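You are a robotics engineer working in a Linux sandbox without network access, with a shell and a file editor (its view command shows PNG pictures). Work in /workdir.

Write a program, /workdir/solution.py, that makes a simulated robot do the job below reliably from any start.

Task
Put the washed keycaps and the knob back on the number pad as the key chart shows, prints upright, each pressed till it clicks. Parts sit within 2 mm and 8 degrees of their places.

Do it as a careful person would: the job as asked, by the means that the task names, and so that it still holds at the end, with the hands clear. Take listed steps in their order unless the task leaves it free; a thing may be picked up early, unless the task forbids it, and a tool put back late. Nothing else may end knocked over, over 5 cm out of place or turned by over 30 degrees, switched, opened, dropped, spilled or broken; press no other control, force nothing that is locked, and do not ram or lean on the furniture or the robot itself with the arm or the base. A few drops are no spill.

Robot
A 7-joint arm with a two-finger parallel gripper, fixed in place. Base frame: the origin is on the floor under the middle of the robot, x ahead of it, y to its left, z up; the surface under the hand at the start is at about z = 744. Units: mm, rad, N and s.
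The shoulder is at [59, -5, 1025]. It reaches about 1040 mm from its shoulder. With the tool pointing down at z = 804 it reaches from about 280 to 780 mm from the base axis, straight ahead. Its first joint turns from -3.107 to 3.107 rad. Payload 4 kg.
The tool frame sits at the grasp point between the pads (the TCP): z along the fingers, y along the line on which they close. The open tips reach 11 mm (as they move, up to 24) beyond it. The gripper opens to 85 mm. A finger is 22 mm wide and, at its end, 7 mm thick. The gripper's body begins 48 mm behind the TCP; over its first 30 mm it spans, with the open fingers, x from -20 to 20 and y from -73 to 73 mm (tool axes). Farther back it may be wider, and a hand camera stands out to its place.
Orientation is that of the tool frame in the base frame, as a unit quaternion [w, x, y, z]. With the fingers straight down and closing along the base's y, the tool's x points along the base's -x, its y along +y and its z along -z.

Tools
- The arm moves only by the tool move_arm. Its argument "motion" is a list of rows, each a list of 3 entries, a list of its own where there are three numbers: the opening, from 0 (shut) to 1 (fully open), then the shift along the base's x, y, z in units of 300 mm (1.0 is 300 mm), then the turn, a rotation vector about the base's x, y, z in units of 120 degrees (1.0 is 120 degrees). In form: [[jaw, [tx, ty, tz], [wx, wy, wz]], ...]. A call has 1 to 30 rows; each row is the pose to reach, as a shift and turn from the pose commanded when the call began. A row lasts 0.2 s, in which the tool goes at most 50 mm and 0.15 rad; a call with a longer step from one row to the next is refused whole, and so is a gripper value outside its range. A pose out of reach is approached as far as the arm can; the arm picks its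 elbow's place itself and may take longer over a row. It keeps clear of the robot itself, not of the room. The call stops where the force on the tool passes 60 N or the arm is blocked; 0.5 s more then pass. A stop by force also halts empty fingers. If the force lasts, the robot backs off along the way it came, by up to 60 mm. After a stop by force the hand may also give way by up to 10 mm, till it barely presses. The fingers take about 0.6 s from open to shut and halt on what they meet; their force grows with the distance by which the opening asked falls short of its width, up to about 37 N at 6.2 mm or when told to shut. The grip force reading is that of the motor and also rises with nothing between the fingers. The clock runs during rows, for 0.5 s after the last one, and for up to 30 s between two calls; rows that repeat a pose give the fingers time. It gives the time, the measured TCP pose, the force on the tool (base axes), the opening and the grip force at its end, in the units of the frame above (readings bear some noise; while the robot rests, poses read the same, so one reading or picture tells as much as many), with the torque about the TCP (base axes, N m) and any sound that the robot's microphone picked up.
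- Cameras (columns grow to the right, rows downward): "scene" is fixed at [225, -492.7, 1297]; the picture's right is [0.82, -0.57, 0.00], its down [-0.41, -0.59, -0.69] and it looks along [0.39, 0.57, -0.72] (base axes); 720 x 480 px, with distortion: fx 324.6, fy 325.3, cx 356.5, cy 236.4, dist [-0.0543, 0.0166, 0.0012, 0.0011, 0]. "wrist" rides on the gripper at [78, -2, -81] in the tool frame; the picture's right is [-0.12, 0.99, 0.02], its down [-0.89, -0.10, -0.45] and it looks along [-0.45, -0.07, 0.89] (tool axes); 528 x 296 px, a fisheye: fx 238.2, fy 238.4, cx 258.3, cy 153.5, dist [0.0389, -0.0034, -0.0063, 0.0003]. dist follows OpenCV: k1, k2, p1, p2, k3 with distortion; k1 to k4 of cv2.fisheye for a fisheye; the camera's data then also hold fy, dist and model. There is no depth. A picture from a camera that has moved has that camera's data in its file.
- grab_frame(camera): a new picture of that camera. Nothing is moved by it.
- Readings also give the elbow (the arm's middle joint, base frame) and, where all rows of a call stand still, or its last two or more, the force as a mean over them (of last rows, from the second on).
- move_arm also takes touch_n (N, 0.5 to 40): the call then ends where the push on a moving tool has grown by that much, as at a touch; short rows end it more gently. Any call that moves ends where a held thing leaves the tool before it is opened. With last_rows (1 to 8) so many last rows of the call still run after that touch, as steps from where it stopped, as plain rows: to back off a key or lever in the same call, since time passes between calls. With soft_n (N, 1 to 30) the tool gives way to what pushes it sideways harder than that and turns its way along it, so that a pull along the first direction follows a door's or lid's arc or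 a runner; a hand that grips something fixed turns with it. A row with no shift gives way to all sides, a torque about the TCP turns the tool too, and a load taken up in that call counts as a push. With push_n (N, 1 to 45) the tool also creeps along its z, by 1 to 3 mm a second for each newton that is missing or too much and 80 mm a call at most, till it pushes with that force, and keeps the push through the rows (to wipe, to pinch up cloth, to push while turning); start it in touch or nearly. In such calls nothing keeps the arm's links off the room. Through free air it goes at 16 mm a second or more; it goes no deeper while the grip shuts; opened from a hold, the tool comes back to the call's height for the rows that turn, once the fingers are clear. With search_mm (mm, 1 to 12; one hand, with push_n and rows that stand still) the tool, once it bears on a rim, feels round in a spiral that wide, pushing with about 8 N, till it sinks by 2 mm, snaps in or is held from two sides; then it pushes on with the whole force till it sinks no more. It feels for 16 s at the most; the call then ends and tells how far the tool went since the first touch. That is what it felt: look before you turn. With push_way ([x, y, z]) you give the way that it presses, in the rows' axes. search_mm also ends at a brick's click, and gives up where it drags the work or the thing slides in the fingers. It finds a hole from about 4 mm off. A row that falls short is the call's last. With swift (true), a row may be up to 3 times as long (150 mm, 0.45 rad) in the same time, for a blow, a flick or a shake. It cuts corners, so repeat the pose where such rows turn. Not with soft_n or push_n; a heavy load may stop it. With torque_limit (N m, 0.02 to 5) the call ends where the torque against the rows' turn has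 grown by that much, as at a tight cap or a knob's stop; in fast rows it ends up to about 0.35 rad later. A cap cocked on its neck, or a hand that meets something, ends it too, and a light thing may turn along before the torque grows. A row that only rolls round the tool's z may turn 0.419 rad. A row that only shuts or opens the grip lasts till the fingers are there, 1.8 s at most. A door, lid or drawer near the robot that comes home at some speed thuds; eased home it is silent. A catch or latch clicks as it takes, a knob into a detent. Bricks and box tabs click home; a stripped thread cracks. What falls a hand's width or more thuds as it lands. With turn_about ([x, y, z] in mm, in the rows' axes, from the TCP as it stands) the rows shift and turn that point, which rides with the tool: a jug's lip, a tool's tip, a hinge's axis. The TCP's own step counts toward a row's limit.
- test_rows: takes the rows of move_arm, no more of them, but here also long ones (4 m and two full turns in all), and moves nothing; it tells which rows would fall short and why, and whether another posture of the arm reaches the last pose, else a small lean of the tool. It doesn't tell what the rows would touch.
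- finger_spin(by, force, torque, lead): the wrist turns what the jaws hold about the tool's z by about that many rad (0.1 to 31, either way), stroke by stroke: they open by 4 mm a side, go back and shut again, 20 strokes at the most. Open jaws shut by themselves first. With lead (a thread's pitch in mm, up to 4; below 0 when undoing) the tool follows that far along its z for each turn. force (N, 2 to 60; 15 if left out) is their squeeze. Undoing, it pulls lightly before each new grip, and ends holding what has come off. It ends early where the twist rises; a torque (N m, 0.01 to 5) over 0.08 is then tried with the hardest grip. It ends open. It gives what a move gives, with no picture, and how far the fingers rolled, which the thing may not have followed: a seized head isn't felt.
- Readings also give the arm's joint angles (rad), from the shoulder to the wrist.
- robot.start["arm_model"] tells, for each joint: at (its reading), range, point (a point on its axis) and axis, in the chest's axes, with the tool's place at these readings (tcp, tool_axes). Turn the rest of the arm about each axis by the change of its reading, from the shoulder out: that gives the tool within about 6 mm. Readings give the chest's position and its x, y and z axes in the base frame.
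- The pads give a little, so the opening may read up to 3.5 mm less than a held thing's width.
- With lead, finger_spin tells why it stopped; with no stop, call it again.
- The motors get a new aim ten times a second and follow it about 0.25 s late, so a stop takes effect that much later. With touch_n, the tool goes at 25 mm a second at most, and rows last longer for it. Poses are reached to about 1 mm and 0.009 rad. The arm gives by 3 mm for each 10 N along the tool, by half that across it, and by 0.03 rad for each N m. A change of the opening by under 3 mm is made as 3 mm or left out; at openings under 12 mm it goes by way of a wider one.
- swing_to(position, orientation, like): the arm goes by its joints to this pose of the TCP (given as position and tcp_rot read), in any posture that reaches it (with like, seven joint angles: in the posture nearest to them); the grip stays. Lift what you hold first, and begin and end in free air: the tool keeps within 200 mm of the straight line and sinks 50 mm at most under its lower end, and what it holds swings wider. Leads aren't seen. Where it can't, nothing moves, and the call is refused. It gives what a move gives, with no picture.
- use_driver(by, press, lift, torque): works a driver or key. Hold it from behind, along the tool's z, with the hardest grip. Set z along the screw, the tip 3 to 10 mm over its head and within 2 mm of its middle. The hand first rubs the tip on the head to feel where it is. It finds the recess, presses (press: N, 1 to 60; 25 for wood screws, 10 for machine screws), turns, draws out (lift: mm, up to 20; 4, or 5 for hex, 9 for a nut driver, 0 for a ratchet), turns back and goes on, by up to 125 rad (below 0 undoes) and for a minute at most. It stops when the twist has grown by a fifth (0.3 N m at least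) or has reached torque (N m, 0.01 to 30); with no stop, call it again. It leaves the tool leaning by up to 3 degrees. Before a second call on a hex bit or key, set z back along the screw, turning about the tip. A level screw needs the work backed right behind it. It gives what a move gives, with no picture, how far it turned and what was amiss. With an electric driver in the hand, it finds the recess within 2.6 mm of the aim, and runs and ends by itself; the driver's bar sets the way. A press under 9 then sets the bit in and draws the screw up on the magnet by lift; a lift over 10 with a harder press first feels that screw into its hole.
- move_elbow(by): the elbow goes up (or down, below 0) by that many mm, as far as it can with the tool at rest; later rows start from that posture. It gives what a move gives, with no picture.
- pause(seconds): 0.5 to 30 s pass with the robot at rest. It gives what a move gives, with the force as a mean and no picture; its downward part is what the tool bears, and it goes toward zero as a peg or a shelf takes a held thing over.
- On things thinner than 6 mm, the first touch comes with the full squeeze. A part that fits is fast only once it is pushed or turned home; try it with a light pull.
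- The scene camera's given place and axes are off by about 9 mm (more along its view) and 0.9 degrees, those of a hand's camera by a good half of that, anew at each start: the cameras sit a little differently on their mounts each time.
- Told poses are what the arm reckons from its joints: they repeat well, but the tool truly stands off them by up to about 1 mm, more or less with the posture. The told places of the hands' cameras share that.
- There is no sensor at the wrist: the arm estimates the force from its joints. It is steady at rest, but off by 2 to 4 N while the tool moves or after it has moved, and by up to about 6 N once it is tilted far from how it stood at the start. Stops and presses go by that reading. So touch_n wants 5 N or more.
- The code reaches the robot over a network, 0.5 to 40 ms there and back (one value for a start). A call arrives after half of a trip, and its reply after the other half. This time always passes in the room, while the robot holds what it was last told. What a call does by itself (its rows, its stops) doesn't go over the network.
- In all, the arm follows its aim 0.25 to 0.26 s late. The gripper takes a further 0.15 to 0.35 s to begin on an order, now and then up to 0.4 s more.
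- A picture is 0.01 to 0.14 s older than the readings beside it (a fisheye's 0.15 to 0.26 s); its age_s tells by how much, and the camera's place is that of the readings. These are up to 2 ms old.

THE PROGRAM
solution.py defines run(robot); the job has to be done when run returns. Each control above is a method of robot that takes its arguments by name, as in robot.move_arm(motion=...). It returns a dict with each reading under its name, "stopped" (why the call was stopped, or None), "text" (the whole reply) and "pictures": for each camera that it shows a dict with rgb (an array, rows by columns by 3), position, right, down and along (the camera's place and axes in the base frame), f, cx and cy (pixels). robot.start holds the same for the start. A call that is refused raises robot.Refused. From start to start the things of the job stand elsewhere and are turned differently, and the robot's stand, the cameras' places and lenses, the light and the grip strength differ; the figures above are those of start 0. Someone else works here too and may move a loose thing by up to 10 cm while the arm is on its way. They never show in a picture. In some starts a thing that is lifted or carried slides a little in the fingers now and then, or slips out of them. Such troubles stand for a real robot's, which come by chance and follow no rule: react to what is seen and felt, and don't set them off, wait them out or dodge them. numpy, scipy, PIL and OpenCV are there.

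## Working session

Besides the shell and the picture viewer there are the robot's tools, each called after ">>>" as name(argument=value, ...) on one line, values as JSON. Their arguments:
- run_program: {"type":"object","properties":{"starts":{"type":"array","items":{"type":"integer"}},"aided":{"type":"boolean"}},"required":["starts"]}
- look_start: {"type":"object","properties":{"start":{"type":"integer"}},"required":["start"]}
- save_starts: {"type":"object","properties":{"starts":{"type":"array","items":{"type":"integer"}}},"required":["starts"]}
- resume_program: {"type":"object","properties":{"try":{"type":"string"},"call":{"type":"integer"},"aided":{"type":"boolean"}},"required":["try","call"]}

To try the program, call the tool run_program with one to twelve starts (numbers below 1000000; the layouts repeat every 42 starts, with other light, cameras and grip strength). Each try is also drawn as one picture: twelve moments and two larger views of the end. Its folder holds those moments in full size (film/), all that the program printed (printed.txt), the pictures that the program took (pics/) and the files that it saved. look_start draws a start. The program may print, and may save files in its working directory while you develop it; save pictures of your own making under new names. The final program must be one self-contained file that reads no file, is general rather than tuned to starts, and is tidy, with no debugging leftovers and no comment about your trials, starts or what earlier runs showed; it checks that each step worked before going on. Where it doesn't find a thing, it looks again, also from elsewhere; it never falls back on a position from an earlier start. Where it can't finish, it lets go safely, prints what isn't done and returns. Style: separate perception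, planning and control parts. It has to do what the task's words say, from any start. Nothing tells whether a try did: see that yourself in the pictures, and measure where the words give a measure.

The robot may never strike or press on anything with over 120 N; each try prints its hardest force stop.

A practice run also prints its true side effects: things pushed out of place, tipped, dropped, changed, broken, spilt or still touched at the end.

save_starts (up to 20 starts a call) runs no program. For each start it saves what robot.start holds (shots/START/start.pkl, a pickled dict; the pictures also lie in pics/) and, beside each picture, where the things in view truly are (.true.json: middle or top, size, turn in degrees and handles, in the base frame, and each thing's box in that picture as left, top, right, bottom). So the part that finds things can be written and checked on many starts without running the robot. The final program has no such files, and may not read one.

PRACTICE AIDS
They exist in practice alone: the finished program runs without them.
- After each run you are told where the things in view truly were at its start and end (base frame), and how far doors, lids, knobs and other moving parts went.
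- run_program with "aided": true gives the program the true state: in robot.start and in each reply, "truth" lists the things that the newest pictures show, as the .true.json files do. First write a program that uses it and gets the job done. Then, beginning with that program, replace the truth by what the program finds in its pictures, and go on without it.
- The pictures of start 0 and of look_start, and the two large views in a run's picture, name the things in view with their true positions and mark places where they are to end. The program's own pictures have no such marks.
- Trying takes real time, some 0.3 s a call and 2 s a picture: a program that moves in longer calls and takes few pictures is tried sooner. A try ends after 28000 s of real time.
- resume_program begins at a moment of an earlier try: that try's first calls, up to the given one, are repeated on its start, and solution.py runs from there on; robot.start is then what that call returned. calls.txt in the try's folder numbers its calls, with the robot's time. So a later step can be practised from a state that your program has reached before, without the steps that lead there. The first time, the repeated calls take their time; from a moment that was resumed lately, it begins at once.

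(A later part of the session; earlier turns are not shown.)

```bash
cd /workdir && cat src/50_control.py
```

```text
# ======================================================================================================
# Control
# ======================================================================================================

class GiveUp(Exception):
    """The job can't go on."""


class Arm:
    """Moves the finger tips along poses and keeps track of the pose last commanded."""
    ROWS_A_CALL = 20

    def __init__(self, robot):
        self.robot = robot
        self.reading = robot.start
        self.aim = self.pose
        self.trust = 0.0  # the weight of the reckoned aim against the pose read after a free move
        self.asked_gap = min(self.gap, FULL_GAP)
        self.mount = np.zeros(6)
        self.clicks = 0

    @property
    def pose(self):
        w, x, y, z = self.reading["tcp_rot"]
        axes = Rotation.from_quat([x, y, z, w]).as_matrix()
        return Pose(np.array(self.reading["position"]) + TIP_REACH * axes[:, 2], axes)

    @property
    def gap(self):
        return self.reading["finger_gap"]

    @property
    def force(self):
        return np.array(self.reading.get("mean force", self.reading["wrist_force"]))

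    def follow(self, poses, gap=None, rest=0, free=True):
        """Run through the poses and stand still for some rows.  False if the arm was stopped or fell short."""
        if gap is not None:
            self.asked_gap = float(np.clip(gap, 0, FULL_GAP))
        for first in range(0, len(poses), self.ROWS_A_CALL):
            batch = poses[first:first + self.ROWS_A_CALL]
            if first + self.ROWS_A_CALL >= len(poses):
                batch = batch + batch[-1:] * rest
            rows = [[self.asked_gap / FULL_GAP, ((pose.tcp - self.aim.tcp) / 300).tolist(),
                     (turn_between(self.aim.axes, pose.axes) / (120 * DEG)).tolist()] for pose in batch]
            self.reading = self.robot.move_arm(motion=rows)
            self.clicks += any(word in str(self.reading.get("heard")) for word in ("snap", "click"))
            if self.reading["stopped"] or "out of reach" in self.reading["text"]:
                log('STOPPED', self.reading["stopped"], [l for l in self.reading["text"].split('\n') if 'reach' in l], self.reading['joint angles']) #DEV
                self.aim, self.trust = self.pose, 0.0
                return False
            self.aim = batch[-1]
        miss = self.pose.tip - self.aim.tip
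        if free and (np.linalg.norm(miss) < 1.5 or not self.trust):
            self.aim = self.aim.moved((1 - self.trust) * miss, (1 - self.trust) * turn_between(self.aim.axes, self.pose.axes))
            self.trust = min(1 / (2 - self.trust), 0.9)
        if free and np.linalg.norm(miss) >= 1.5: log('MISS', miss, self.force, self.reading['joint angles']) #DEV
        return True

    def set_gap(self, gap):
        self.follow([self.aim], gap, free=False)

    def swing(self, pose, like):
        """Go to a pose by the joints, in the posture nearest to the given angles.  False if that is refused."""
        x, y, z, w = Rotation.from_matrix(pose.axes).as_quat()
        try:
            self.reading = self.robot.swing_to(position=pose.tcp.tolist(), orientation=[w, x, y, z], like=like)
        except self.robot.Refused as refusal:
            log('REFUSED', refusal) #DEV
            return False
        self.aim, self.trust = self.pose, 0.0
        return not self.reading["stopped"]

    def look(self):
        picture = self.robot.grab_frame(camera="wrist")["pictures"]["wrist"]
        return View(picture, self.mount).hide_hand(self.pose, self.gap)


class Job:
    """The whole job, step by step."""
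    PAD_VIEWS = (  # quarter turns of the wrist, height, lean in degrees, and how far ahead and aside the pad lies
        (1.5, 55, 0, 20, 0), (1, 50, 0, 40, 0), (0.6, 70, 22, 35, 0), (0, 70, 0, 45, 105), (0, 50, 0, 40, 55),
        (0, 50, 0, 40, -55), (0, 70, 0, 45, -105), (-0.6, 70, 22, 35, 0), (-1.5, 55, 0, 20, 0), (-1, 50, 0, 40, 0))
    PRESS_FORCES = (14.0, 22.0, 29.0, 36.0, 43.0)
    TRIES_A_PART = 8

    def __init__(self, robot):
        self.robot = robot
        self.arm = Arm(robot)
        self.model = ArmModel(robot.start)
        self.planner = Planner(self.model)
        self.loose = []
        self.seated = []
        self.first_force = 0

    @property
    def pad(self):
        return self.planner.pad

    @property
    def missing(self):
        return [name for name in ORDER if name not in self.seated]

    def obstacles(self):
        return self.loose + [home_pose(self.pad, name) for name in self.seated]

    def travel(self, pose, gap=None, rest=0):
        return self.arm.follow(self.planner.route(self.arm.aim, pose), gap, rest)

    def glide(self, pose, step, gap=None, rest=0, free=True):
        return self.arm.follow(self.planner.line(self.arm.aim, pose, step), gap, rest, free)

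    def look_at(self, target, heading, gap=None, **how):
        pose = self.planner.viewpoint(target, heading, **how)
        if pose is not None:
            self.travel(pose, gap, rest=2)
        return self.arm.look()

    # ---- finding the pad ----

    def pad_searches(self):
        """Places to look for the pad: where the scene camera suggests it, then all round the robot."""
        yield from guess_pad_places(View(self.robot.start["pictures"]["scene"]))[:1]
        yield from guess_pad_places(View(self.robot.grab_frame(camera="scene")["pictures"]["scene"]))[:1]
        for bearing in (0, 30, 60, -30, -60, -90):
            yield from guess_pad_places(self.arm.look())[:1]
            yield at_height(self.model.shoulder + 570 * way(bearing * DEG), ROUGH_TABLE_Z)

    def locate_pad(self):
        roll = np.copysign(np.pi / 2, self.arm.reading["joint angles"][6])
        for place in self.pad_searches():
            bearing = self.model.bearing(place)
            distance = min(level_distance(place, self.model.shoulder), 640)
            above = self.model.shoulder + distance * way(bearing) - 20 * way(bearing + roll)
            ready = Pose.of(at_height(self.model.shoulder + 450 * way(bearing), ROUGH_TABLE_Z + 230), bearing + roll)
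            if not self.arm.swing(ready, [bearing, 0.4, 0.0, 1.5, 0.0, 1.25, roll]):
                self.glide(ready, 33)
            self.glide(Pose.of(at_height(above, ROUGH_TABLE_Z + 120), bearing + roll), 33, FULL_GAP, rest=2)
            view = self.arm.look()
            self.planner.pad = find_pad(view, ROUGH_TABLE_Z)
            log('rough', self.pad, self.arm.reading['joint angles']) #DEV
            if self.pad is not None and self.calibrate_camera(view, roll):
                return
            self.planner.pad = None
        raise GiveUp("the number pad wasn't found")

    def calibrate_camera(self, first_view, roll):
        """Look at the stems from all sides and solve for the pad and the camera's mount."""
        middle = self.pad.world(STEM_Z * UP)
        bearing = self.model.bearing(middle)
        self.pad_views = [first_view]
        for share, height, lean, ahead, aside in self.PAD_VIEWS:
            target = middle + aside * way(bearing + roll)
            self.pad_views.append(self.look_at(target, bearing + share * roll, height=height, lean=lean * DEG, ahead=ahead))
        solved = calibrate(self.pad_views, self.pad)
        if solved is not None:
            self.planner.pad, self.arm.mount = solved
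        return solved is not None

    def touch_mat(self):
        """Feel the mat's height, which settles how far along the tool the camera sits."""
        spot = self.planner.free_spot(self.pad.world([0, -90, 0]), self.loose)
        pose = Pose.of(spot, self.model.bearing(spot) + np.copysign(np.pi / 2, self.model.roll(self.arm.aim)))
        self.travel(pose.moved(8 * UP), gap=0)
        for depth in (4, 7, 10):
            self.glide(pose.moved(-depth * UP), 2.5, rest=2, free=False)
            if self.arm.pose.tip[2] > self.arm.aim.tip[2] + 1.5:
                error = self.arm.pose.tip[2] - spot[2]
                log('touch', error, self.arm.force) #DEV
                self.glide(self.planner.raised(pose), 15)
                return error
        raise GiveUp("the mat isn't at the height at which it was seen")

    def level_by_touch(self):
        error = self.touch_mat()
        solved = calibrate(self.pad_views, self.pad, self.pad.origin[2] + error)
        if solved is None:
            raise GiveUp("the mat isn't at the height at which it was seen")
        self.planner.pad, self.arm.mount = solved
        self.loose = [part.moved(error * UP) for part in self.loose]

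    # ---- finding the parts ----

    def parts_in(self, view, middle, half):
        parts = [identify(view, blob, self.pad) for blob in find_blobs(view, self.pad, middle, half + 40)
                 if level_distance(blob.mean(0), middle) < half and self.pad.local(blob.mean(0))[1] < MAT_Y[1] + 15]
        return [part for part in parts if part is not None]

    def survey(self, flip=False):
        """Look over the whole mat and list the loose parts."""
        side = np.sign(self.model.roll(self.arm.aim)) * (-1 if flip else 1)
        stations = [-270, -185, -100, 100, 185, 270]
        if self.pad.local(self.arm.aim.tip)[0] > 0:
            stations.reverse()
        sightings = []
        for x in stations:
            view = self.look_at(self.pad.world([x, 0, 0]), self.pad.yaw + (1 + side) * np.pi / 2, FULL_GAP, height=85, ahead=25)
            sightings += [(np.linalg.norm(part.top - view.place), part) for part in self.parts_in(view, view.place, 190)]
        self.loose = []
        for _, part in sorted(sightings, key=lambda sighting: sighting[0]):
            if all(level_distance(part.top, other.top) > 11 for other in self.loose):
                self.loose.append(part)
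        log('survey', len(self.loose), 'lacks', [n for n in self.missing if n not in [p.name for p in self.loose]], ' '.join(f'{p.name}:{p.misfit:.2f}/{p.ink:.2f}' for p in self.loose)) #DEV

    def inspect(self, rough):
        """Look closely at a part, from more sides while its print is in doubt.  None if it is gone."""
        plan = self.planner.fitting_grip(rough, self.obstacles(), self.arm.aim)
        heading = plan[0].pose(rough).heading if plan else self.model.bearing(rough.top)
        view = self.last_view = self.look_at(rough.top, heading, gap=30, ahead=55)
        parts = self.parts_in(view, rough.top, 40)
        note('inspect', rough=rough, pad=self.pad, mount=self.arm.mount) #DEV
        if not parts:
            return None
        part = min(parts, key=lambda part: level_distance(part.top, rough.top))
        log('inspect', rough.name, show(part), 'moved', part.top - rough.top, [(n, round(wrap(y - part.yaw) / DEG), round(float(e), 2)) for n, y, e in part.evidence[1:3]]) #DEV
        return part

    # ---- handling a part ----

    def take(self, part, grip):
        """Grip a part.  Returns it in finger axes, or None with open fingers."""
        pose, width = grip.pose(part), grip.width(part)
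        self.travel(pose.moved(22 * UP), width + SPARE_GAP, rest=2)
        seen = track_part([self.last_view, self.arm.look()], part, UPRIGHT, 2.5)
        note('take', rough=part, pad=self.pad, mount=self.arm.mount) #DEV
        log('  take', round(grip.side / DEG), round(grip.pitch / DEG), 'roll', round(self.model.roll(pose) / DEG), show(seen), seen and seen.top - part.top, self.arm.reading['joint angles']) #DEV
        if seen is None or level_distance(seen.top, part.top) > 2.5:
            return None
        self.glide(pose, 8, rest=1)
        if self.arm.pose.tip[2] > pose.tip[2] + 1.5:
            return None
        self.arm.set_gap(width - 3.2)
        log('  gap', round(width, 1), self.arm.gap, self.arm.reading['gripper_force']) #DEV
        if not self.holds(width):
            self.arm.set_gap(width + SPARE_GAP)
            return None
        now = self.arm.pose
        return replace(part, top=(part.top - now.tip) @ now.axes * [1, 0, 1], axes=pose.axes.T @ part.axes)

    def holds(self, width):
        return -2.2 < self.arm.gap - width < 1.2

    def lower(self, held, end, floor=-np.inf):
        """Set the held part down at a pose, or as near as finger tips above a floor allow, and let go of it."""
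        axes = end.axes @ held.axes.T
        pose = Pose(end.top - axes @ held.top, axes)
        pose = pose.at_height(max(pose.tip[2] - 1.0, floor))
        self.glide(pose, 2.5, rest=2, free=False)
        short = self.arm.pose.tip[2] - pose.tip[2]
        log('  lower', self.arm.pose.tip - pose.tip, 'top over', (self.arm.pose.world(held.top) - end.top)[2].round(1), self.arm.force, self.arm.gap) #DEV
        if short > 0.8:
            self.glide(pose.moved(short * UP), 2.5, free=False)
        self.arm.set_gap(self.arm.gap + 5.5)

    def hover(self, held, end, height):
        axes = end.axes @ held.axes.T
        return self.travel(Pose(end.top - axes @ held.top + height * UP, axes), rest=2)

    def shift(self, part):
        """Move a part to a place on the mat where it can be gripped well."""
        plan = self.planner.shifting_grip(part, self.obstacles())
        if plan is None:
            return
        grip, end = plan
        held = self.take(part, grip)
        if held is None:
            self.loose.append(part)
        elif self.hover(held, end, 5) and self.holds(grip.width(part)):
            self.lower(held, end)
            self.loose.append(end)

    def fit(self, part, grip, seat):
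        """Take a part, set it on its seat and press it home."""
        held = self.take(part, grip)
        if held is None:
            self.loose.append(part)
            return
        width = grip.width(part)
        self.glide(self.planner.raised(self.arm.aim), 15, rest=2) #DEV
        self.arm.look(); now = self.arm.pose #DEV
        note('lifted', rough=replace(held, top=now.world(held.top), axes=now.axes @ held.axes), pad=self.pad, mount=self.arm.mount) #DEV
        if not (self.hover(held, seat, 13 if part.name == KNOB else 7) and self.holds(width)):
            self.arm.look(); log('LOST', self.arm.gap) #DEV
            return
        view, now = self.arm.look(), self.arm.pose
        expected = replace(held, top=now.world(held.top), axes=now.axes @ held.axes)
        note('held', rough=expected, pad=self.pad, mount=self.arm.mount, seated=list(self.seated)) #DEV
        seen = track_part([view], expected, freedoms(now.axes.T[:2], now.axes.T[1:]), 1.0)
        stems = self.pad.stems([name for name in self.missing if name != KNOB])
        found, pixels = match_stems(view, stems, 2.5)
        log('  held', show(seen), (seen.top - expected.top) @ now.axes, turn_between(expected.axes, seen.axes) @ now.axes / DEG, 'stems', len(found), len(found) and np.median(view.on_level(pixels, stems[0, 2]) - stems[found], 0)[:2], self.arm.gap, 'roll', round(self.model.roll(now) / DEG)) #DEV
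        crowded = self.planner.clearance(grip.pose(seat), width + 6, self.obstacles()) < 1
        clicks = self.arm.clicks
        self.lower(held, seat, self.pad.world(CAP_HOME_Z * UP)[2] - 0.5 if crowded and part.name != KNOB else -np.inf)
        above = self.arm.aim.at_height(seat.top[2] + 8)
        self.glide(above, 6)
        self.glide(above.moved(-22 * above.axes[:, 0]), 15, gap=0, rest=2)
        seen = track_part([self.arm.look()], seat, ON_LEVEL, 1.0)
        note('set', rough=seat, pad=self.pad, mount=self.arm.mount, seated=list(self.seated)) #DEV
        log('  set', show(seen), (seen.top - seat.top)[:2], round(wrap(seen.yaw - seat.yaw) / DEG, 1)) #DEV
        if seen.misfit > 0.12 and seen.ink < 0.05 and part.name not in (KNOB, 'Enter'): log('MISSET'); return #DEV
        if self.press(seat, above.axes, clicks):
            self.seated.append(part.name)

    def press(self, seat, axes, clicks):
        """Push straight down on a part with the shut fingers, harder step by step, till it clicks."""
        touch = Pose(seat.top, axes)
        self.arm.follow([touch.moved(6 * UP)] * 2 + self.planner.line(touch.moved(6 * UP), touch.moved(-1.5 * UP), 3), rest=2, free=False)
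        z0 = self.arm.pose.tip[2] - seat.top[2] #DEV
        touch = touch.at_height(self.arm.pose.tip[2] - 0.8)
        angles = self.arm.reading["joint angles"]
        for step in range(self.first_force, len(self.PRESS_FORCES)):
            self.glide(touch.moved(*self.model.give(angles, touch.tip, -self.PRESS_FORCES[step] * UP)), 5, rest=2, free=False)
            if self.arm.clicks > clicks:
                self.first_force = max(step - 1, 0)
                break
        force, drift = self.arm.force, self.arm.pose.tip - seat.top #DEV
        self.glide(touch.moved(-1.5 * UP), 8, rest=1, free=False)
        log('  press', round(z0, 1), self.PRESS_FORCES[step], force, drift, 'after', (self.arm.pose.tip[2] - seat.top[2]).round(1), self.arm.clicks > clicks) #DEV
        self.glide(touch.moved(6 * UP), 8)
        return self.arm.clicks > clicks

    def work(self):
        self.locate_pad()
        self.survey()
        self.level_by_touch()
        tries = dict.fromkeys(ORDER, 0)
        surveys = 0
        while self.missing:
            waiting = [part for part in self.loose if part.name in self.missing and tries[part.name] < self.TRIES_A_PART]
            if not waiting:
                if surveys == 2:
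                    break
                surveys += 1
                self.survey(flip=True)
                continue
            rough = min(waiting, key=lambda part: ORDER.index(part.name))
            tries[rough.name] += 1
            self.loose = [part for part in self.loose if part is not rough]
            part = self.inspect(rough)
            if part is None or part.name in self.seated:
                log('GONE', rough.name) #DEV
                continue
            self.loose = [other for other in self.loose if level_distance(other.top, part.top) > 11]
            plan = self.planner.fitting_grip(part, self.obstacles(), self.arm.aim)
            if plan is None:
                self.shift(part)
            else:
                self.fit(part, *plan)
        view = self.look_at(self.pad.world([0, 10, 30]), self.model.bearing(self.pad.origin) + np.pi / 2, FULL_GAP, height=70, ahead=35)
        note('final', rough=None, pad=self.pad, mount=self.arm.mount, seated=list(self.seated)) #DEV


def run(robot):
    job = Job(robot)
    job.work()
    print("Not done:", job.missing)
```

```bash
cd /workdir && cat dev/wrap.py dev/off.py dev/ed.py dev/build.py
```

```text
import pickle, copy, time, traceback, dataclasses
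np.set_printoptions(suppress=True, precision=1, linewidth=250)
_S = dict(t=0, n=0, pic=None, notes=[], pics=[], truth=None, lines=[])
def _plain(v): return ('DC', type(v).__name__, copy.deepcopy(v.__dict__)) if dataclasses.is_dataclass(v) else copy.deepcopy(v)
def log(*a): _S['lines'].append(' '.join(str(x) for x in (f"[{_S['n']} {_S['t']:.0f}s p{len(_S['pics'])-1}]",) + a))
def note(tag, **k): _S['notes'].append((tag, len(_S['pics']) - 1, {a: _plain(b) for a, b in k.items()}))
def show(p):
    if p is None: return 'None'
    s = f'{p.name} m{p.misfit:.2f} i{p.ink:.2f}'
    if _S['truth']:
        t = min(_S['truth'], key=lambda t: np.linalg.norm(np.array(t['centre']) - p.middle))
        if np.linalg.norm(np.array(t['centre']) - p.middle) < 9: s += f" T{p.middle - t['centre']} {wrap(p.yaw - t['yaw'] * DEG) / DEG:.0f} {t['tilt']}"
    return s
class _Robot:
    def __init__(s, r): s.r = r; s.start = r.start; s.Refused = r.Refused; s.last = r.start
    def __getattr__(s, name):
        def f(**k):
            r = getattr(s.r, name)(**k); _S['n'] += 1
            if 'position' in r: s.last = r; _S['t'] = r['t']
            if r.get('heard') not in (None, 'snap'): log('HEARD', r['heard'])
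            if name == 'grab_frame':
                _S['truth'] = r.get('truth')
                _S['pics'].append((r['pictures'][k['camera']], {a: s.last[a] for a in ('position', 'tcp_rot', 'finger_gap', 'joint angles', 't')}, r.get('truth')))
            return r
        return f
_run = run
def run(robot):
    t0 = time.process_time()
    try: _run(_Robot(robot))
    except Exception: log('CRASH', traceback.format_exc())
    log('cpu', round(time.process_time() - t0))
    open('log.txt', 'w').write('\n'.join(_S['lines']) + '\n')
    for l in [l for l in _S['lines'] if l.split()[3].isupper()][:4]: print(l[:100] if 'CRASH' not in l else l[-400:])
    pickle.dump((_S['pics'], _S['notes']), open('data.pkl', 'wb'))
import pickle,json,os,time,sys,glob
sys.path.insert(0,'/workdir/dev')
import build
exec(build.source())
np.set_printoptions(suppress=True,precision=2,linewidth=200)
def log(*a): print(*a)
def note(*a,**k): pass
def pose_of(l):
    q=l['tcp_rot'];R=Rotation.from_quat([*q[1:],q[0]]).as_matrix(); return Pose(np.array(l['position'])+TIP_REACH*R[:,2],R)
def undc(v):
    if isinstance(v,tuple) and len(v)==3 and isinstance(v[0],str) and v[0]=='DC':
        import dataclasses
        c=globals()[v[1]]; f={x.name for x in dataclasses.fields(c)}
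        return c(**{k:x for k,x in v[2].items() if k in f})
    return v
def load(run):
    r,s=(str(run).split(':')+['*'])[:2]; d=glob.glob(f'/workdir/runs/{int(r):03d}_start{s}')[0]
    pics,notes=pickle.load(open(d+'/data.pkl','rb'))
    return pics,[(t,i,{k:undc(v) for k,v in n.items()}) for t,i,n in notes]
def view_of(p,mount=np.zeros(6)):
    return View(p[0],mount).hide_hand(pose_of(p[1]),p[1]['finger_gap'])
def sheet(ims,nc,out='/workdir/out/a.png'):
    ims=list(ims)
    while len(ims)%nc: ims.append(np.zeros_like(ims[0]))
    cv2.imwrite(out,np.vstack([np.hstack(ims[i:i+nc]) for i in range(0,len(ims),nc)])[...,::-1])
def crop(v,centre,half=40,z=4,parts=(),text='',gain=1.0):
    c=np.round(v.project(centre)).astype(int)
    big=cv2.copyMakeBorder(v.rgb,200,200,200,200,cv2.BORDER_CONSTANT)
    c=np.clip(c,-100,[600,400])
    im=big[c[1]+200-half:c[1]+200+half,c[0]+200-half:c[0]+200+half]
    im=cv2.resize(np.clip(im*gain,0,255).astype(np.uint8),None,fx=z,fy=z,interpolation=cv2.INTER_CUBIC)
    for p,col in parts:
        if p is None: continue
        for d in (0,p.height):
            q=np.int32(np.round(((v.project(p.ring(d))-c+half+.5)*z-.5)*16)); cv2.polylines(im,[q],True,col,1,cv2.LINE_AA,4)
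    cv2.putText(im,text,(3,13),0,.45,(255,255,0))
    return im
def sub(f,a,b):
    s=open(f).read(); assert s.count(a)==1,(f,a,s.count(a)); open(f,'w').write(s.replace(a,b))
def between(f,a,b,new):
    s=open(f).read(); i=s.index(a); j=s.index(b,i) if b else len(s); open(f,'w').write(s[:i]+new+s[j:])
H,V,PD,P,PL,C=['/workdir/src/'+n+'.py' for n in ('00_head','10_view','20_pad','30_parts','40_plan','50_control')]
import sys,glob,re
def source(dev=True):
    s=''.join(open(f).read() for f in sorted(glob.glob('/workdir/src/[0-9]*.py')))
    s=s.replace('#PRINTS\n',open('/workdir/src/prints.txt').read()+'\n')
    if not dev: s=''.join(l for l in s.splitlines(True) if '#DEV' not in l)
    return s.rstrip()+'\n'
if __name__=='__main__':
    dev='final' not in sys.argv
    s=source(dev)
    if dev: s+=open('/workdir/dev/wrap.py').read()+''.join(open(f).read() for f in sys.argv[1:])
    open('/workdir/solution.py','w').write(s); compile(s,'s','exec')
```

```bash
cd /workdir && ls runs && ls runs/011_start5 && head -c 7000 runs/011_start5/log.txt && cat dev/t9.py dev/t11.py dev/t12.py dev/ev.py | head -120
```

```text
004_start0
005_start0
006_start0
007_start0
008_start0
009_start0
010_start0
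010_start1
011_start16
011_start18
011_start2
011_start26
011_start3
011_start4
011_start5
011_start8
calls.txt
data.pkl
film
film.png
log.txt
pics
printed.txt
solution.py
[3 5s p0] rough Pad(origin=array([  93.5, -562.9,  744. ]), yaw=-3.0188077139070404, scale=np.float64(0.9873755659354535)) [-1.457, 0.749, 0.068, 1.274, -0.052, 1.119, -1.562]
[23 28s p10] calib 11 [  93.3 -565.3  750.6] -172.3 0.9583 [-2.5  0.6  0.8] [-0.4  0.2 -0.7] res 1.01 0.49
[35 44s p16] survey 18 lacks [] 8:0.05/1.17 .:0.02/1.31 3:0.04/1.25 -:0.04/1.17 6:0.07/1.14 0:0.04/1.25 7:0.04/1.38 +:0.02/1.00 x:0.03/1.25 knob:0.06/0.00 2:0.04/1.42 Num:0.04/0.64 1:0.04/1.31 9:0.05/1.11 Enter:0.02/0.54 5:0.07/1.18 /:0.05/1.05 4:0.06/1.08
[37 50s p16] touch 1.6324275385129567 [-0.8  2.2 10.7]
[38 51s p16] calib 11 [  93.3 -565.2  752.2] -172.3 0.958 [-2.5  1.2 -0.7] [-0.4  0.2 -0.7] res 1.02 0.64
[40 54s p17] inspect Num Num m0.08 i0.68 T[-0.6  0.5  1.5] -0 0 moved [ 0.3  0.4 -0. ] [('Num', 180, 0.43), ('/', 90, 0.51)]
[42 56s p18]   take 90 0 roll 54 Num m0.05 i0.63 T[-0.6  0.4  1.8] 0 0 [ 0.  -0.1  0.3] [-1.693, 0.859, -0.712, 1.637, 0.682, 0.908, 0.386]
[44 59s p18]   gap 15.3 15.5 18.2
[48 63s p20]   held Num m0.10 i0.27 T[ 0.  -0.3  0.9] 0 0 [ 0.4 -0.1  0. ] [ 0.   1.1 -0.2] stems 5 [-0.1  0.3] 15.5 roll 2
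[49 65s p20]   lower [-0.  -0.2  0.9] top over -0.1 [0.1 1.5 2. ] 15.5
[54 69s p21]   set Num m0.15 i0.27 T[ 0.6 -0.2  0.9] 0 0 [ 0.3 -0.5] 0.6
[58 76s p21]   press -0.1 22.0 [-0.5 -2.  20.9] [-0.3 -0.4 -1.5] after -1.1 True
[61 80s p22] inspect / / m0.03 i1.34 T[-0.2  0.1  1.5] 0 0 moved [-0.  -0.1 -0. ] [('/', -180, 0.23), ('7', 0, 0.9)]
[63 82s p23]   take 90 0 roll -101 / m0.04 i1.27 T[-0.1  0.2  1.3] 1 0 [ 0.   0.  -0.2] [-1.792, 1.248, -0.023, 0.466, 0.023, 1.429, -1.775]
[65 85s p23]   gap 14.7 14.5 18.7
[69 91s p25]   held / m0.16 i0.17 T[-0.3  0.4  1. ] -1 0 [-0.3  0.2 -0. ] [-0.  -4.7  0.9] stems 3 [-0.5  0.7] 14.5 roll 3
[70 93s p25]   lower [-0.2 -0.   0.7] top over 1.1 [0.9 1.  0.8] 14.5
[74 96s p26]   set / m0.09 i0.64 T[ 0.4 -0.4  0.9] 1 0 [ 0.1 -0.3] 2.3
[78 102s p26]   press -0.0 22.0 [ 1.4 -1.6 21.4] [ 0.6 -0.1 -1.4] after -1.0 True
[81 105s p27] inspect x x m0.03 i1.49 T[0.5 0.  1.5] 0 0 moved [ 0.4  0.4 -0. ] [('x', 90, 1.13), ('x', -90, 1.17)]
[83 107s p28]   take 180 0 roll -17 x m0.04 i1.37 T[ 0.4 -0.1  1.9] 0 0 [-0.  -0.1  0.4] [-1.965, 0.801, -0.325, 1.546, 0.314, 0.845, -0.552]
[85 110s p28]   gap 15.3 15.2 18.0
[89 116s p30]   held x m0.17 i0.56 T[0.  0.1 0.6] 2 0 [-0.4  0.5 -0. ] [-0.  -0.8 -1.6] stems 11 [-0.1 -0.2] 15.2 roll 95
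[90 118s p30]   lower [ 0.4 -0.3  1.3] top over 0.3 [-0.6 -1.3  1.7] 15.2
[95 122s p31]   set x m0.18 i0.36 T[ 0.3 -0.2  0.9] 0 0 [ 0.1 -0.6] 0.7
[98 127s p31]   press -0.1 14.0 [ 2.  -2.6 12.7] [ 0.4  0.1 -1.5] after -1.3 True
[101 129s p32] inspect - - m0.02 i1.49 T[-0.   0.3  1.5] -0 0 moved [ 0.  -0.1 -0. ] [('3', 90, 1.24), ('4', 90, 1.28)]
[103 131s p33]   take 180 0 roll 99 - m0.04 i1.12 T[0.  0.3 1.6] -0 0 [ 0.1 -0.   0.1] [-1.693, 1.08, -0.859, 1.218, 0.803, 1.182, 1.234]
[105 134s p33]   gap 15.3 15.2 17.9
[109 138s p35]   held - m0.14 i0.25 T[ 0.3 -0.2  1. ] 2 0 [ 0.4  0.3 -0. ] [-0.  -0.4 -1.7] stems 13 [ 0. -0.] 15.2 roll 97
[110 139s p35]   lower [-0.2 -0.3  1. ] top over -0.0 [ 0.6 -0.4  1.7] 15.2
[115 144s p36]   set - m0.16 i0.25 T[-0.2 -0.6  0.9] -0 0 [-0.3 -0.6] 0.0
[118 148s p36]   press 0.1 14.0 [ 1.2 -0.7 13.8] [ 0.4 -0.5 -1.4] after -1.2 True
[122 156s p37] inspect 4 4 m0.04 i1.26 T[0.1 0.3 1.5] -0 0 moved [-0.   0.5 -0. ] [('-', -90, 0.98), ('5', -180, 1.02)]
[124 158s p38]   take 90 0 roll -87 4 m0.05 i1.26 T[-0.1  0.3  2.3] 0 0 [-0.2 -0.   0.8] [-1.78, 1.173, -0.171, 0.654, 0.164, 1.321, -1.578]
[126 160s p38]   gap 15.3 15.2 18.1
[130 166s p40]   held 4 m0.12 i0.46 T[ 0.7 -1.1  3.1] -0 0 [1.2 0.  0. ] [-0.1 -3.6 -0.1] stems 5 [-0.1 -0.4] 14.5 roll 2
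[131 167s p40]   lower [ 0.4 -0.7  2.8] top over 1.8 [-0.8  0.2  3.3] 14.5
[136 172s p41]   set 4 m0.09 i0.84 T[0.1 0.6 0.9] 0 0 [-0.3  0.2] 0.6
[141 179s p41]   press -0.0 29.0 [ 1.6 -3.5 26.4] [ 0.5 -0.5 -1.7] after -1.3 True
[144 183s p42] inspect 5 5 m0.05 i1.29 T[ 0.2 -0.2  1.5] 1 0 moved [ 0.6 -0.2 -0. ] [('8', 0, 0.54), ('3', 0, 0.77)]
[146 185s p43]   take 0 0 roll -81 5 m0.06 i1.21 T[ 0.2 -0.2  1.5] 1 0 [-0.   0.   0.1] [-1.323, 1.126, -0.244, 0.778, 0.234, 1.262, -1.513]
[148 187s p43]   gap 15.3 15.2 17.5
[152 191s p45]   held 5 m0.13 i0.27 T[-0.4 -0.   0.7] 1 0 [0.  0.2 0. ] [-0.  -1.2 -0.5] stems 7 [0. 0.] 15.2 roll -87
[153 193s p45]   lower [-0.2 -0.2  0.9] top over -0.1 [ 0.2 -2.2 -0.8] 15.2
[158 197s p46]   set 5 m0.07 i1.35 T[0.1 0.3 0.9] 1 0 [-0.3  0.3] 0.7
[162 204s p46]   press 0.3 29.0 [ 0.1 -3.5 26.6] [-0.2 -0.6 -1.7] after -1.2 True
[165 208s p47] inspect 6 6 m0.06 i1.33 T[ 0.4 -0.2  1.5] 1 0 moved [ 0.7  0.8 -0. ] [('8', 0, 0.72), ('9', 0, 0.81)]
[167 210s p48]   take 0 0 roll 15 6 m0.06 i1.11 T[ 0.2 -0.3  1.6] 1 0 [-0.2 -0.1  0.2] [-1.943, 0.984, -0.588, 1.246, 0.555, 1.068, -0.096]
[169 212s p48]   gap 15.3 15.2 18.0
[173 218s p50]   held 6 m0.13 i0.25 T[-0.3  0.3  0.9] 0 1 [ 0.2 -0.1  0. ] [-0.   0.5 -0.3] stems 3 [ 0.2 -0.1] 15.2 roll -85
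[174 219s p50]   lower [-0.2 -0.9  1.6] top over 0.6 [-0.1 -0.4  2.8] 15.2
[179 224s p51]   set 6 m0.07 i1.40 T[-0.1  0.4  0.9] 1 0 [-0.4 -0.2] 1.2
[182 228s p51]   press -0.1 22.0 [-0.  -4.3 19.8] [-0.6 -0.7 -1.5] after -1.1 True
[185 231s p52] inspect 0 0 m0.02 i1.64 T[-0.2 -0.4  1.5] -0 0 moved [ 0.2  0.4 -0. ] [('0', -180, 0.47), ('Enter', -90, 1.56)]
[187 233s p53]   take 180 0 roll -60 0 m0.04 i1.30 T[-0.3 -0.2  1.6] -0 0 [-0.1  0.1  0.1] [-1.895, 0.997, -0.272, 1.079, 0.255, 1.1, -1.201]
[189 235s p53]   gap 15.3 15.2 17.6
[194 243s p55]   held 0 m0.09 i0.53 T[-0.4  0.1  1.4] -0 0 [-0.2  0.2 -0. ] [ 0.  -0.1  0.6] stems 3 [-0.8 -0.4] 15.2 roll 92
[195 245s p55]   lower [-0.  -0.6  0.9] top over -0.1 [-0.2 -0.5  1.8] 15.2
[200 249s p56]   set 0 m0.06 i1.09 T[0.5 0.1 0.9] 0 0 [-0.  -0.3] -0.6
[204 255s p56]   press -0.1 22.0 [-0.6 -1.8 22.4] [-0.8 -0.  -1.5] after -1.2 True
[207 259s p57] inspect . . m0.02 i1.31 T[-0.3  0.3  1.5] -1 0 moved [-0.   0.1 -0. ] [('1', 180, 1.14), ('1', 0, 1.17)]
[209 261s p58]   take 0 0 roll -4 . m0.02 i1.22 T[-0.4  0.2  1.4] -0 0 [-0.1 -0.  -0.1] [-1.45, 0.99, -0.595, 1.239, 0.557, 1.073, -0.426]
[211 263s p58]   gap 15.3 15.2 18.0
[215 269s p60]   held . m0.11 i0.05 T[-1.8  0.7  2.9] 1 0 [ 1.4  0.3 -0. ] [ 0.  -3.4 -0.9] stems 4 [-0.4 -0.2] 14.5 roll -84
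[216 271s p60]   lower [-0.2 -0.6  2.7] top over 1.7 [-0.2  0.4  3.9] 14.5
[221 275s p61]   set . m0.05 i1.30 T[ 0.3 -0.6  0.9] 0 0 [-0.1 -0.3] 0.6
[225 281s p61]   press 0.1 22.0 [ 1.9 -3.4 21. ] [-0.3 -0.4 -1.4] after -1.0 True
[228 283s p62] inspect + + m0.03 i1.22 T[-0.2  0.4  1.5] -0 0 moved [ 0.9  0.6 -0. ] [('+', 180, 0.67), ('Enter', 180, 1.05)]
[230 285s p63]   take 180 0 roll -77 + m0.04 i1.01 T[-0.3  0.3  1.8] -0 0 [-0.1 -0.   0.4] [-1.78, 0.787, -0.19, 1.531, 0.18, 0.841, -1.48]
[232 287s p63]   gap 33.0 32.5 17.2
[237 295s p65]   held + m0.12 i0.44 T[ 0.2 -0.3  0.8] 1 0 [-0.1  0.1 -0. ] [ 0.   1.7 -1. ] stems 7 [ 0.  -0.3] 32.5 roll 97
[238 297s p65]   lower [-0.1 -0.6  0.1] topexec(open('/workdir/dev/off.py').read())
pics,notes=load(sys.argv[1])
ims=[]
for t,i,n in notes:
    if t in ('lifted','held','set'):
        v=view_of(pics[i],n['mount']); ims.append(crop(v,n['rough'].top,33,3,text=f"{t} {n['rough'].name} {i}",gain=1.3))
sheet(ims,9)
exec(open('/workdir/dev/off.py').read())
ims=[]
for a in sys.argv[3:]:
    run,idx=a.split('=');pics,notes=load(run)
    for i in map(int,idx.split(',')):
        im=cv2.resize(pics[i][0]['rgb'],None,fx=float(sys.argv[1]),fy=float(sys.argv[1]),interpolation=cv2.INTER_CUBIC); cv2.putText(im,f'{run} {i}',(3,15),0,.6,(255,0,255),2); ims.append(im)
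sheet(ims,int(sys.argv[2]))
exec(open('/workdir/dev/off.py').read())
for run in sys.argv[1:]:
  pics,notes=load(run); out=[]
  for t,i,n in notes:
    if t in ('lifted','held') and pics[i][2]:
        r=n['rough']; now=pose_of(pics[i][1])
        tr=min(pics[i][2],key=lambda t:np.linalg.norm(t['centre']-r.middle)); d=(tr['centre']-r.middle)
        if np.linalg.norm(d)>10: continue
        out.append((t,r.name,d,tr['tilt'],now))
  m=np.median([o[2] for o in out],0)
  print(run,m,' | '.join(f"{t} {n} {((d-m)@now.axes).round(1)} {tl}" for t,n,d,tl,now in out if abs(d-m).max()>1.15 or tl>1))
exec(open('/workdir/dev/off.py').read())
if sys.argv[1]=='old': exec(''.join(open(f).read() for f in sorted(glob.glob('src_v1/30*.py'))))
else: Patch.STEP=int(sys.argv[1]); Patch.POWER=float(sys.argv[2])
R={k:[] for k in ('lifted','held','set','flip')}; F={}
t0=time.time()
for run in '10:0 10:1 11:2 11:3 11:4 11:8 11:16 11:26'.split():
  pics,notes=load(run)
  for t,i,n in notes:
    r=n['rough']
    if r is None or not pics[i][2]: continue
    tr=min(pics[i][2],key=lambda t:np.linalg.norm(t['centre']-r.middle))
    if np.linalg.norm(tr['centre']-r.middle)>3.5 or tr['tilt']>3: continue
    if t not in ('lifted','held','set') and not (t=='inspect' and r.name in ('/','Enter','0','Num','8')): continue
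    v=view_of(pics[i],n['mount']); now=pose_of(pics[i][1])
    if t in ('lifted','held'):
        s=track_part([v],r.moved(0.7*now.axes[:,0]),freedoms(now.axes.T[:2]),1.0); d=(s.top-r.top)@now.axes
        if t=='lifted': d0=d
        R[t].append([*(d-d0*(t=='held'))[:2],0,s.misfit,s.ink])
    elif t=='set':
        s=track_part([v],r.moved([.5,.5,0],2*DEG*UP),ON_LEVEL,1.0); R[t].append([*((s.top-r.top)@now.axes)[:2],wrap(s.yaw-tr['yaw']*DEG)/DEG,s.misfit,s.ink])
    else:
        r=replace(r,axes=turn_z(tr['yaw']*DEG)); s=track_part([v],r,ON_LEVEL,2.5); P=Patch(v,s.corners(),2)
        F.setdefault(r.name,[]).append(np.log(fit_part([P],s.moved(twist=np.pi*UP),ON_LEVEL).misfit/fit_part([P],s,ON_LEVEL).misfit))
print(sys.argv[1:],round(time.time()-t0))
for k in ('lifted','held','set'):
    a=np.array(R[k]); print(' ',k,'mean',a[:,:3].mean(0),'sd',a[:,:3].std(0),'max',abs(a[:,:4]).max(0),'ink',np.percentile(a[:,4],[0,5,50]))
print('  ',{k:np.percentile(v,[0,50]).round(2).tolist() for k,v in F.items()})
```

View /workdir/start0/pics/000_scene.png

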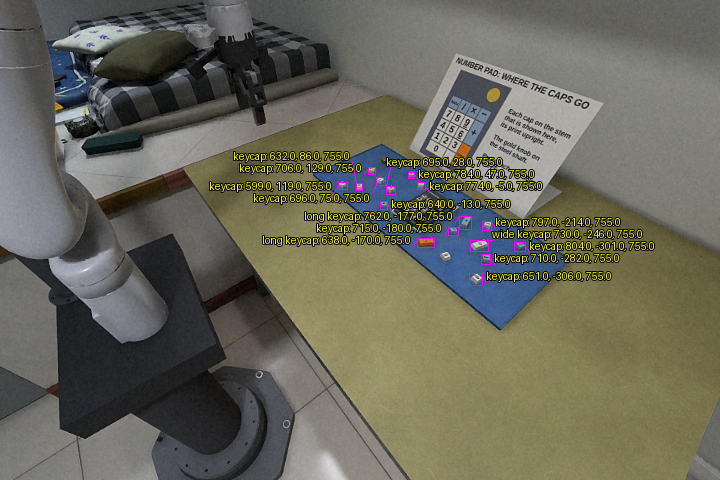

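```bash
cd /workdir && export OMP_NUM_THREADS=1 && python3 dev/t11.py 1 3 11:3=42,43,44,45,46,91,92,93,94,95,96,107 && tail -n 42 runs/011_start3/log.txt | cut -c1-170
```

```text
[319 412s p87]   set 8 m0.07 i0.79 T[0.8 0.3 2. ] 1 0 [ 0.  -0.3] 0.2
[323 418s p87]   press -0.4 22.0 [ 0.7 -0.9 21. ] [ 0.  -0.3 -1.7] after -1.3 True
[326 422s p88] inspect 9 9 m0.03 i1.37 moved [ 0.1 -0.3 -0. ] [('8', -180, 0.65), ('8', 0, 0.82)]
[328 424s p89]   take 180 0 roll -78 9 m0.03 i1.45 [ 0.  -0.1  0.4] [0.44, 1.098, 0.775, 1.065, -0.723, 1.23, -0.958]
[330 426s p89]   gap 15.4 14.8 18.4
[335 434s p91]   held 9 m0.05 i0.82 [ 0.3 -0.2  0. ] [ 0.  -1.5  2.6] stems 3 [-0.1  0.1] 14.8 roll 103
[336 435s p91]   lower [ 0.2 -0.2  0.7] top over 1.1 [-3.2 -1.   2. ] 14.8
[340 439s p92]   set 9 m0.16 i0.51 [-0.3  0.3] 1.0
[344 445s p92]   press -0.2 22.0 [ 0.1 -1.1 21.7] [ 0.4  0.  -1.8] after -1.4 True
[347 448s p93] inspect 1 1 m0.02 i1.68 T[-0.1  0.8  1.7] -0 0 moved [-0.7  0.2 -0. ] [('1', 180, 1.07), ('/', 1, 1.15)]
[349 450s p94]   take 180 0 roll 105 1 m0.02 i1.56 T[-0.1  1.   2.7] -0 0 [-0.   0.2  1. ] [0.314, 0.993, 0.093, 1.08, -0.089, 1.072, 1.885]
[351 453s p94]   gap 15.4 14.8 19.4
[355 457s p96]   held 1 m0.06 i0.76 T[0.1 0.2 1.1] 1 0 [-0.6  0.  -0. ] [-0.  -2.9 -1. ] stems 1 [-0.1 -1. ] 14.8 roll 100
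[356 459s p96]   lower [ 0.4 -0.   0.8] top over 1.4 [-2.9 -1.6  1.4] 14.8
[360 462s p97]   set 1 m0.03 i1.59 T[-0.1  0.7  2. ] -1 0 [-0.1 -0.2] -0.2
[365 470s p97]   press -0.3 29.0 [ 1.6 -0.4 27.8] [ 0.6  0.1 -1.8] after -1.3 True
[368 474s p98] inspect 2 2 m0.02 i1.68 T[0.3 0.1 1.7] 0 0 moved [-0.2 -0.3 -0. ] [('2', -180, 1.02), ('3', 0, 1.07)]
[370 477s p99]   take 0 12 roll -14 2 m0.02 i1.68 T[ 0.6 -0.2  3.8] 0 0 [ 0.2 -0.3  2.1] [-0.239, 1.271, 0.639, 0.552, -0.602, 1.21, -0.065]
[372 479s p99]   gap 16.3 16.7 26.1
[374 484s p99]   lower [-0.1 -0.5  0.9] top over -0.1 [-0.7 -1.1  2.3] 16.7
[378 488s p100] inspect 2 2 m0.02 i1.63 T[ 0.1 -0.4  1.7] -1 0 moved [-0.5 -0.6  0. ] [('2', -180, 0.97), ('3', 0, 1.0)]
[380 490s p101]   take 0 0 roll -14 2 m0.02 i1.71 T[ 0.3 -0.6  3.4] -0 0 [ 0.2 -0.2  1.7] [-0.218, 1.15, 0.583, 0.815, -0.552, 1.292, -0.005]
[382 492s p101]   gap 15.4 14.8 15.5
[386 496s p103]   held 2 m0.08 i0.22 T[0.4 2.3 1.9] 15 0 [ 0.4 -0.2  0. ] [ -0.7 -31.1 -15.3] stems 1 [-0.  -0.2] 14.8 roll -78
[387 498s p103]   lower [ 0.1 -0.1  0.9] top over 1.5 [-1.8 -0.1 -0.1] 14.8
[392 502s p104]   set 2 m0.04 i1.79 T[0.  0.5 2. ] -1 0 [ 0.2 -0.5] -1.1
[396 508s p104]   press -0.1 29.0 [ 1.5 -2.4 28.1] [ 0.2 -0.2 -1.8] after -1.3 True
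[399 512s p105] inspect 3 3 m0.02 i1.78 T[ 0.1 -0.   1.7] -0 0 moved [-0.1 -0.7 -0. ] [('8', 0, 0.9), ('2', 0, 1.12)]
[401 514s p106]   take 90 0 roll -69 3 m0.03 i1.58 T[ 0.2 -0.1  2.4] 0 0 [ 0.1 -0.1  0.7] [0.522, 0.941, 0.684, 1.4, -0.641, 1.03, -0.74]
[403 516s p106]   gap 15.4 14.8 19.1
[407 521s p108]   held 3 m0.04 i0.64 T[ 0.8 -0.2  1.1] -1 1 [ 0. -0. -0.] [-0.   0.5  0.4] stems 0 0 14.8 roll 13
[408 522s p108]   lower [ 0.2 -0.4  0.8] top over 1.2 [-1.1 -0.5  2.1] 14.8
[412 526s p109]   set 3 m0.11 i0.60 T[ 0.  -0.4  2. ] 1 0 [ 0.3 -0.3] 0.4
[415 531s p109]   press -0.1 22.0 [ 1.5 -1.8 21.2] [ 0.4 -0.1 -1.8] after -1.4 True
[418 534s p110] inspect knob knob m0.01 i0.00 moved [-0.7 -0.1 -0. ] [('8', -35, 2.55), ('6', 145, 2.55)]
[420 536s p111]   take 60 0 roll 52 knob m0.01 i0.00 [0.  0.  1.3] [0.281, 1.211, 0.19, 0.592, -0.183, 1.347, 0.967]
[422 539s p111]   gap 20.0 19.9 25.0
[426 543s p113]   held knob m0.01 i0.00 [-1.3 -0.2  0. ] [ 0.2  0.9 -4.1] stems 0 0 19.9 roll 43
[427 545s p113]   lower [ 0.  -0.1  0.4] top over -0.6 [-2.4 -0.7  0.3] 19.9
[431 549s p114]   set knob m0.09 i0.00 [0.8 0.7] 0.5
[434 554s p114]   press -0.2 14.0 [ 0.8 -2.2 14.2] [-0.1 -0.1 -1.8] after -1.6 True
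[437 557s p115] cpu 18
```

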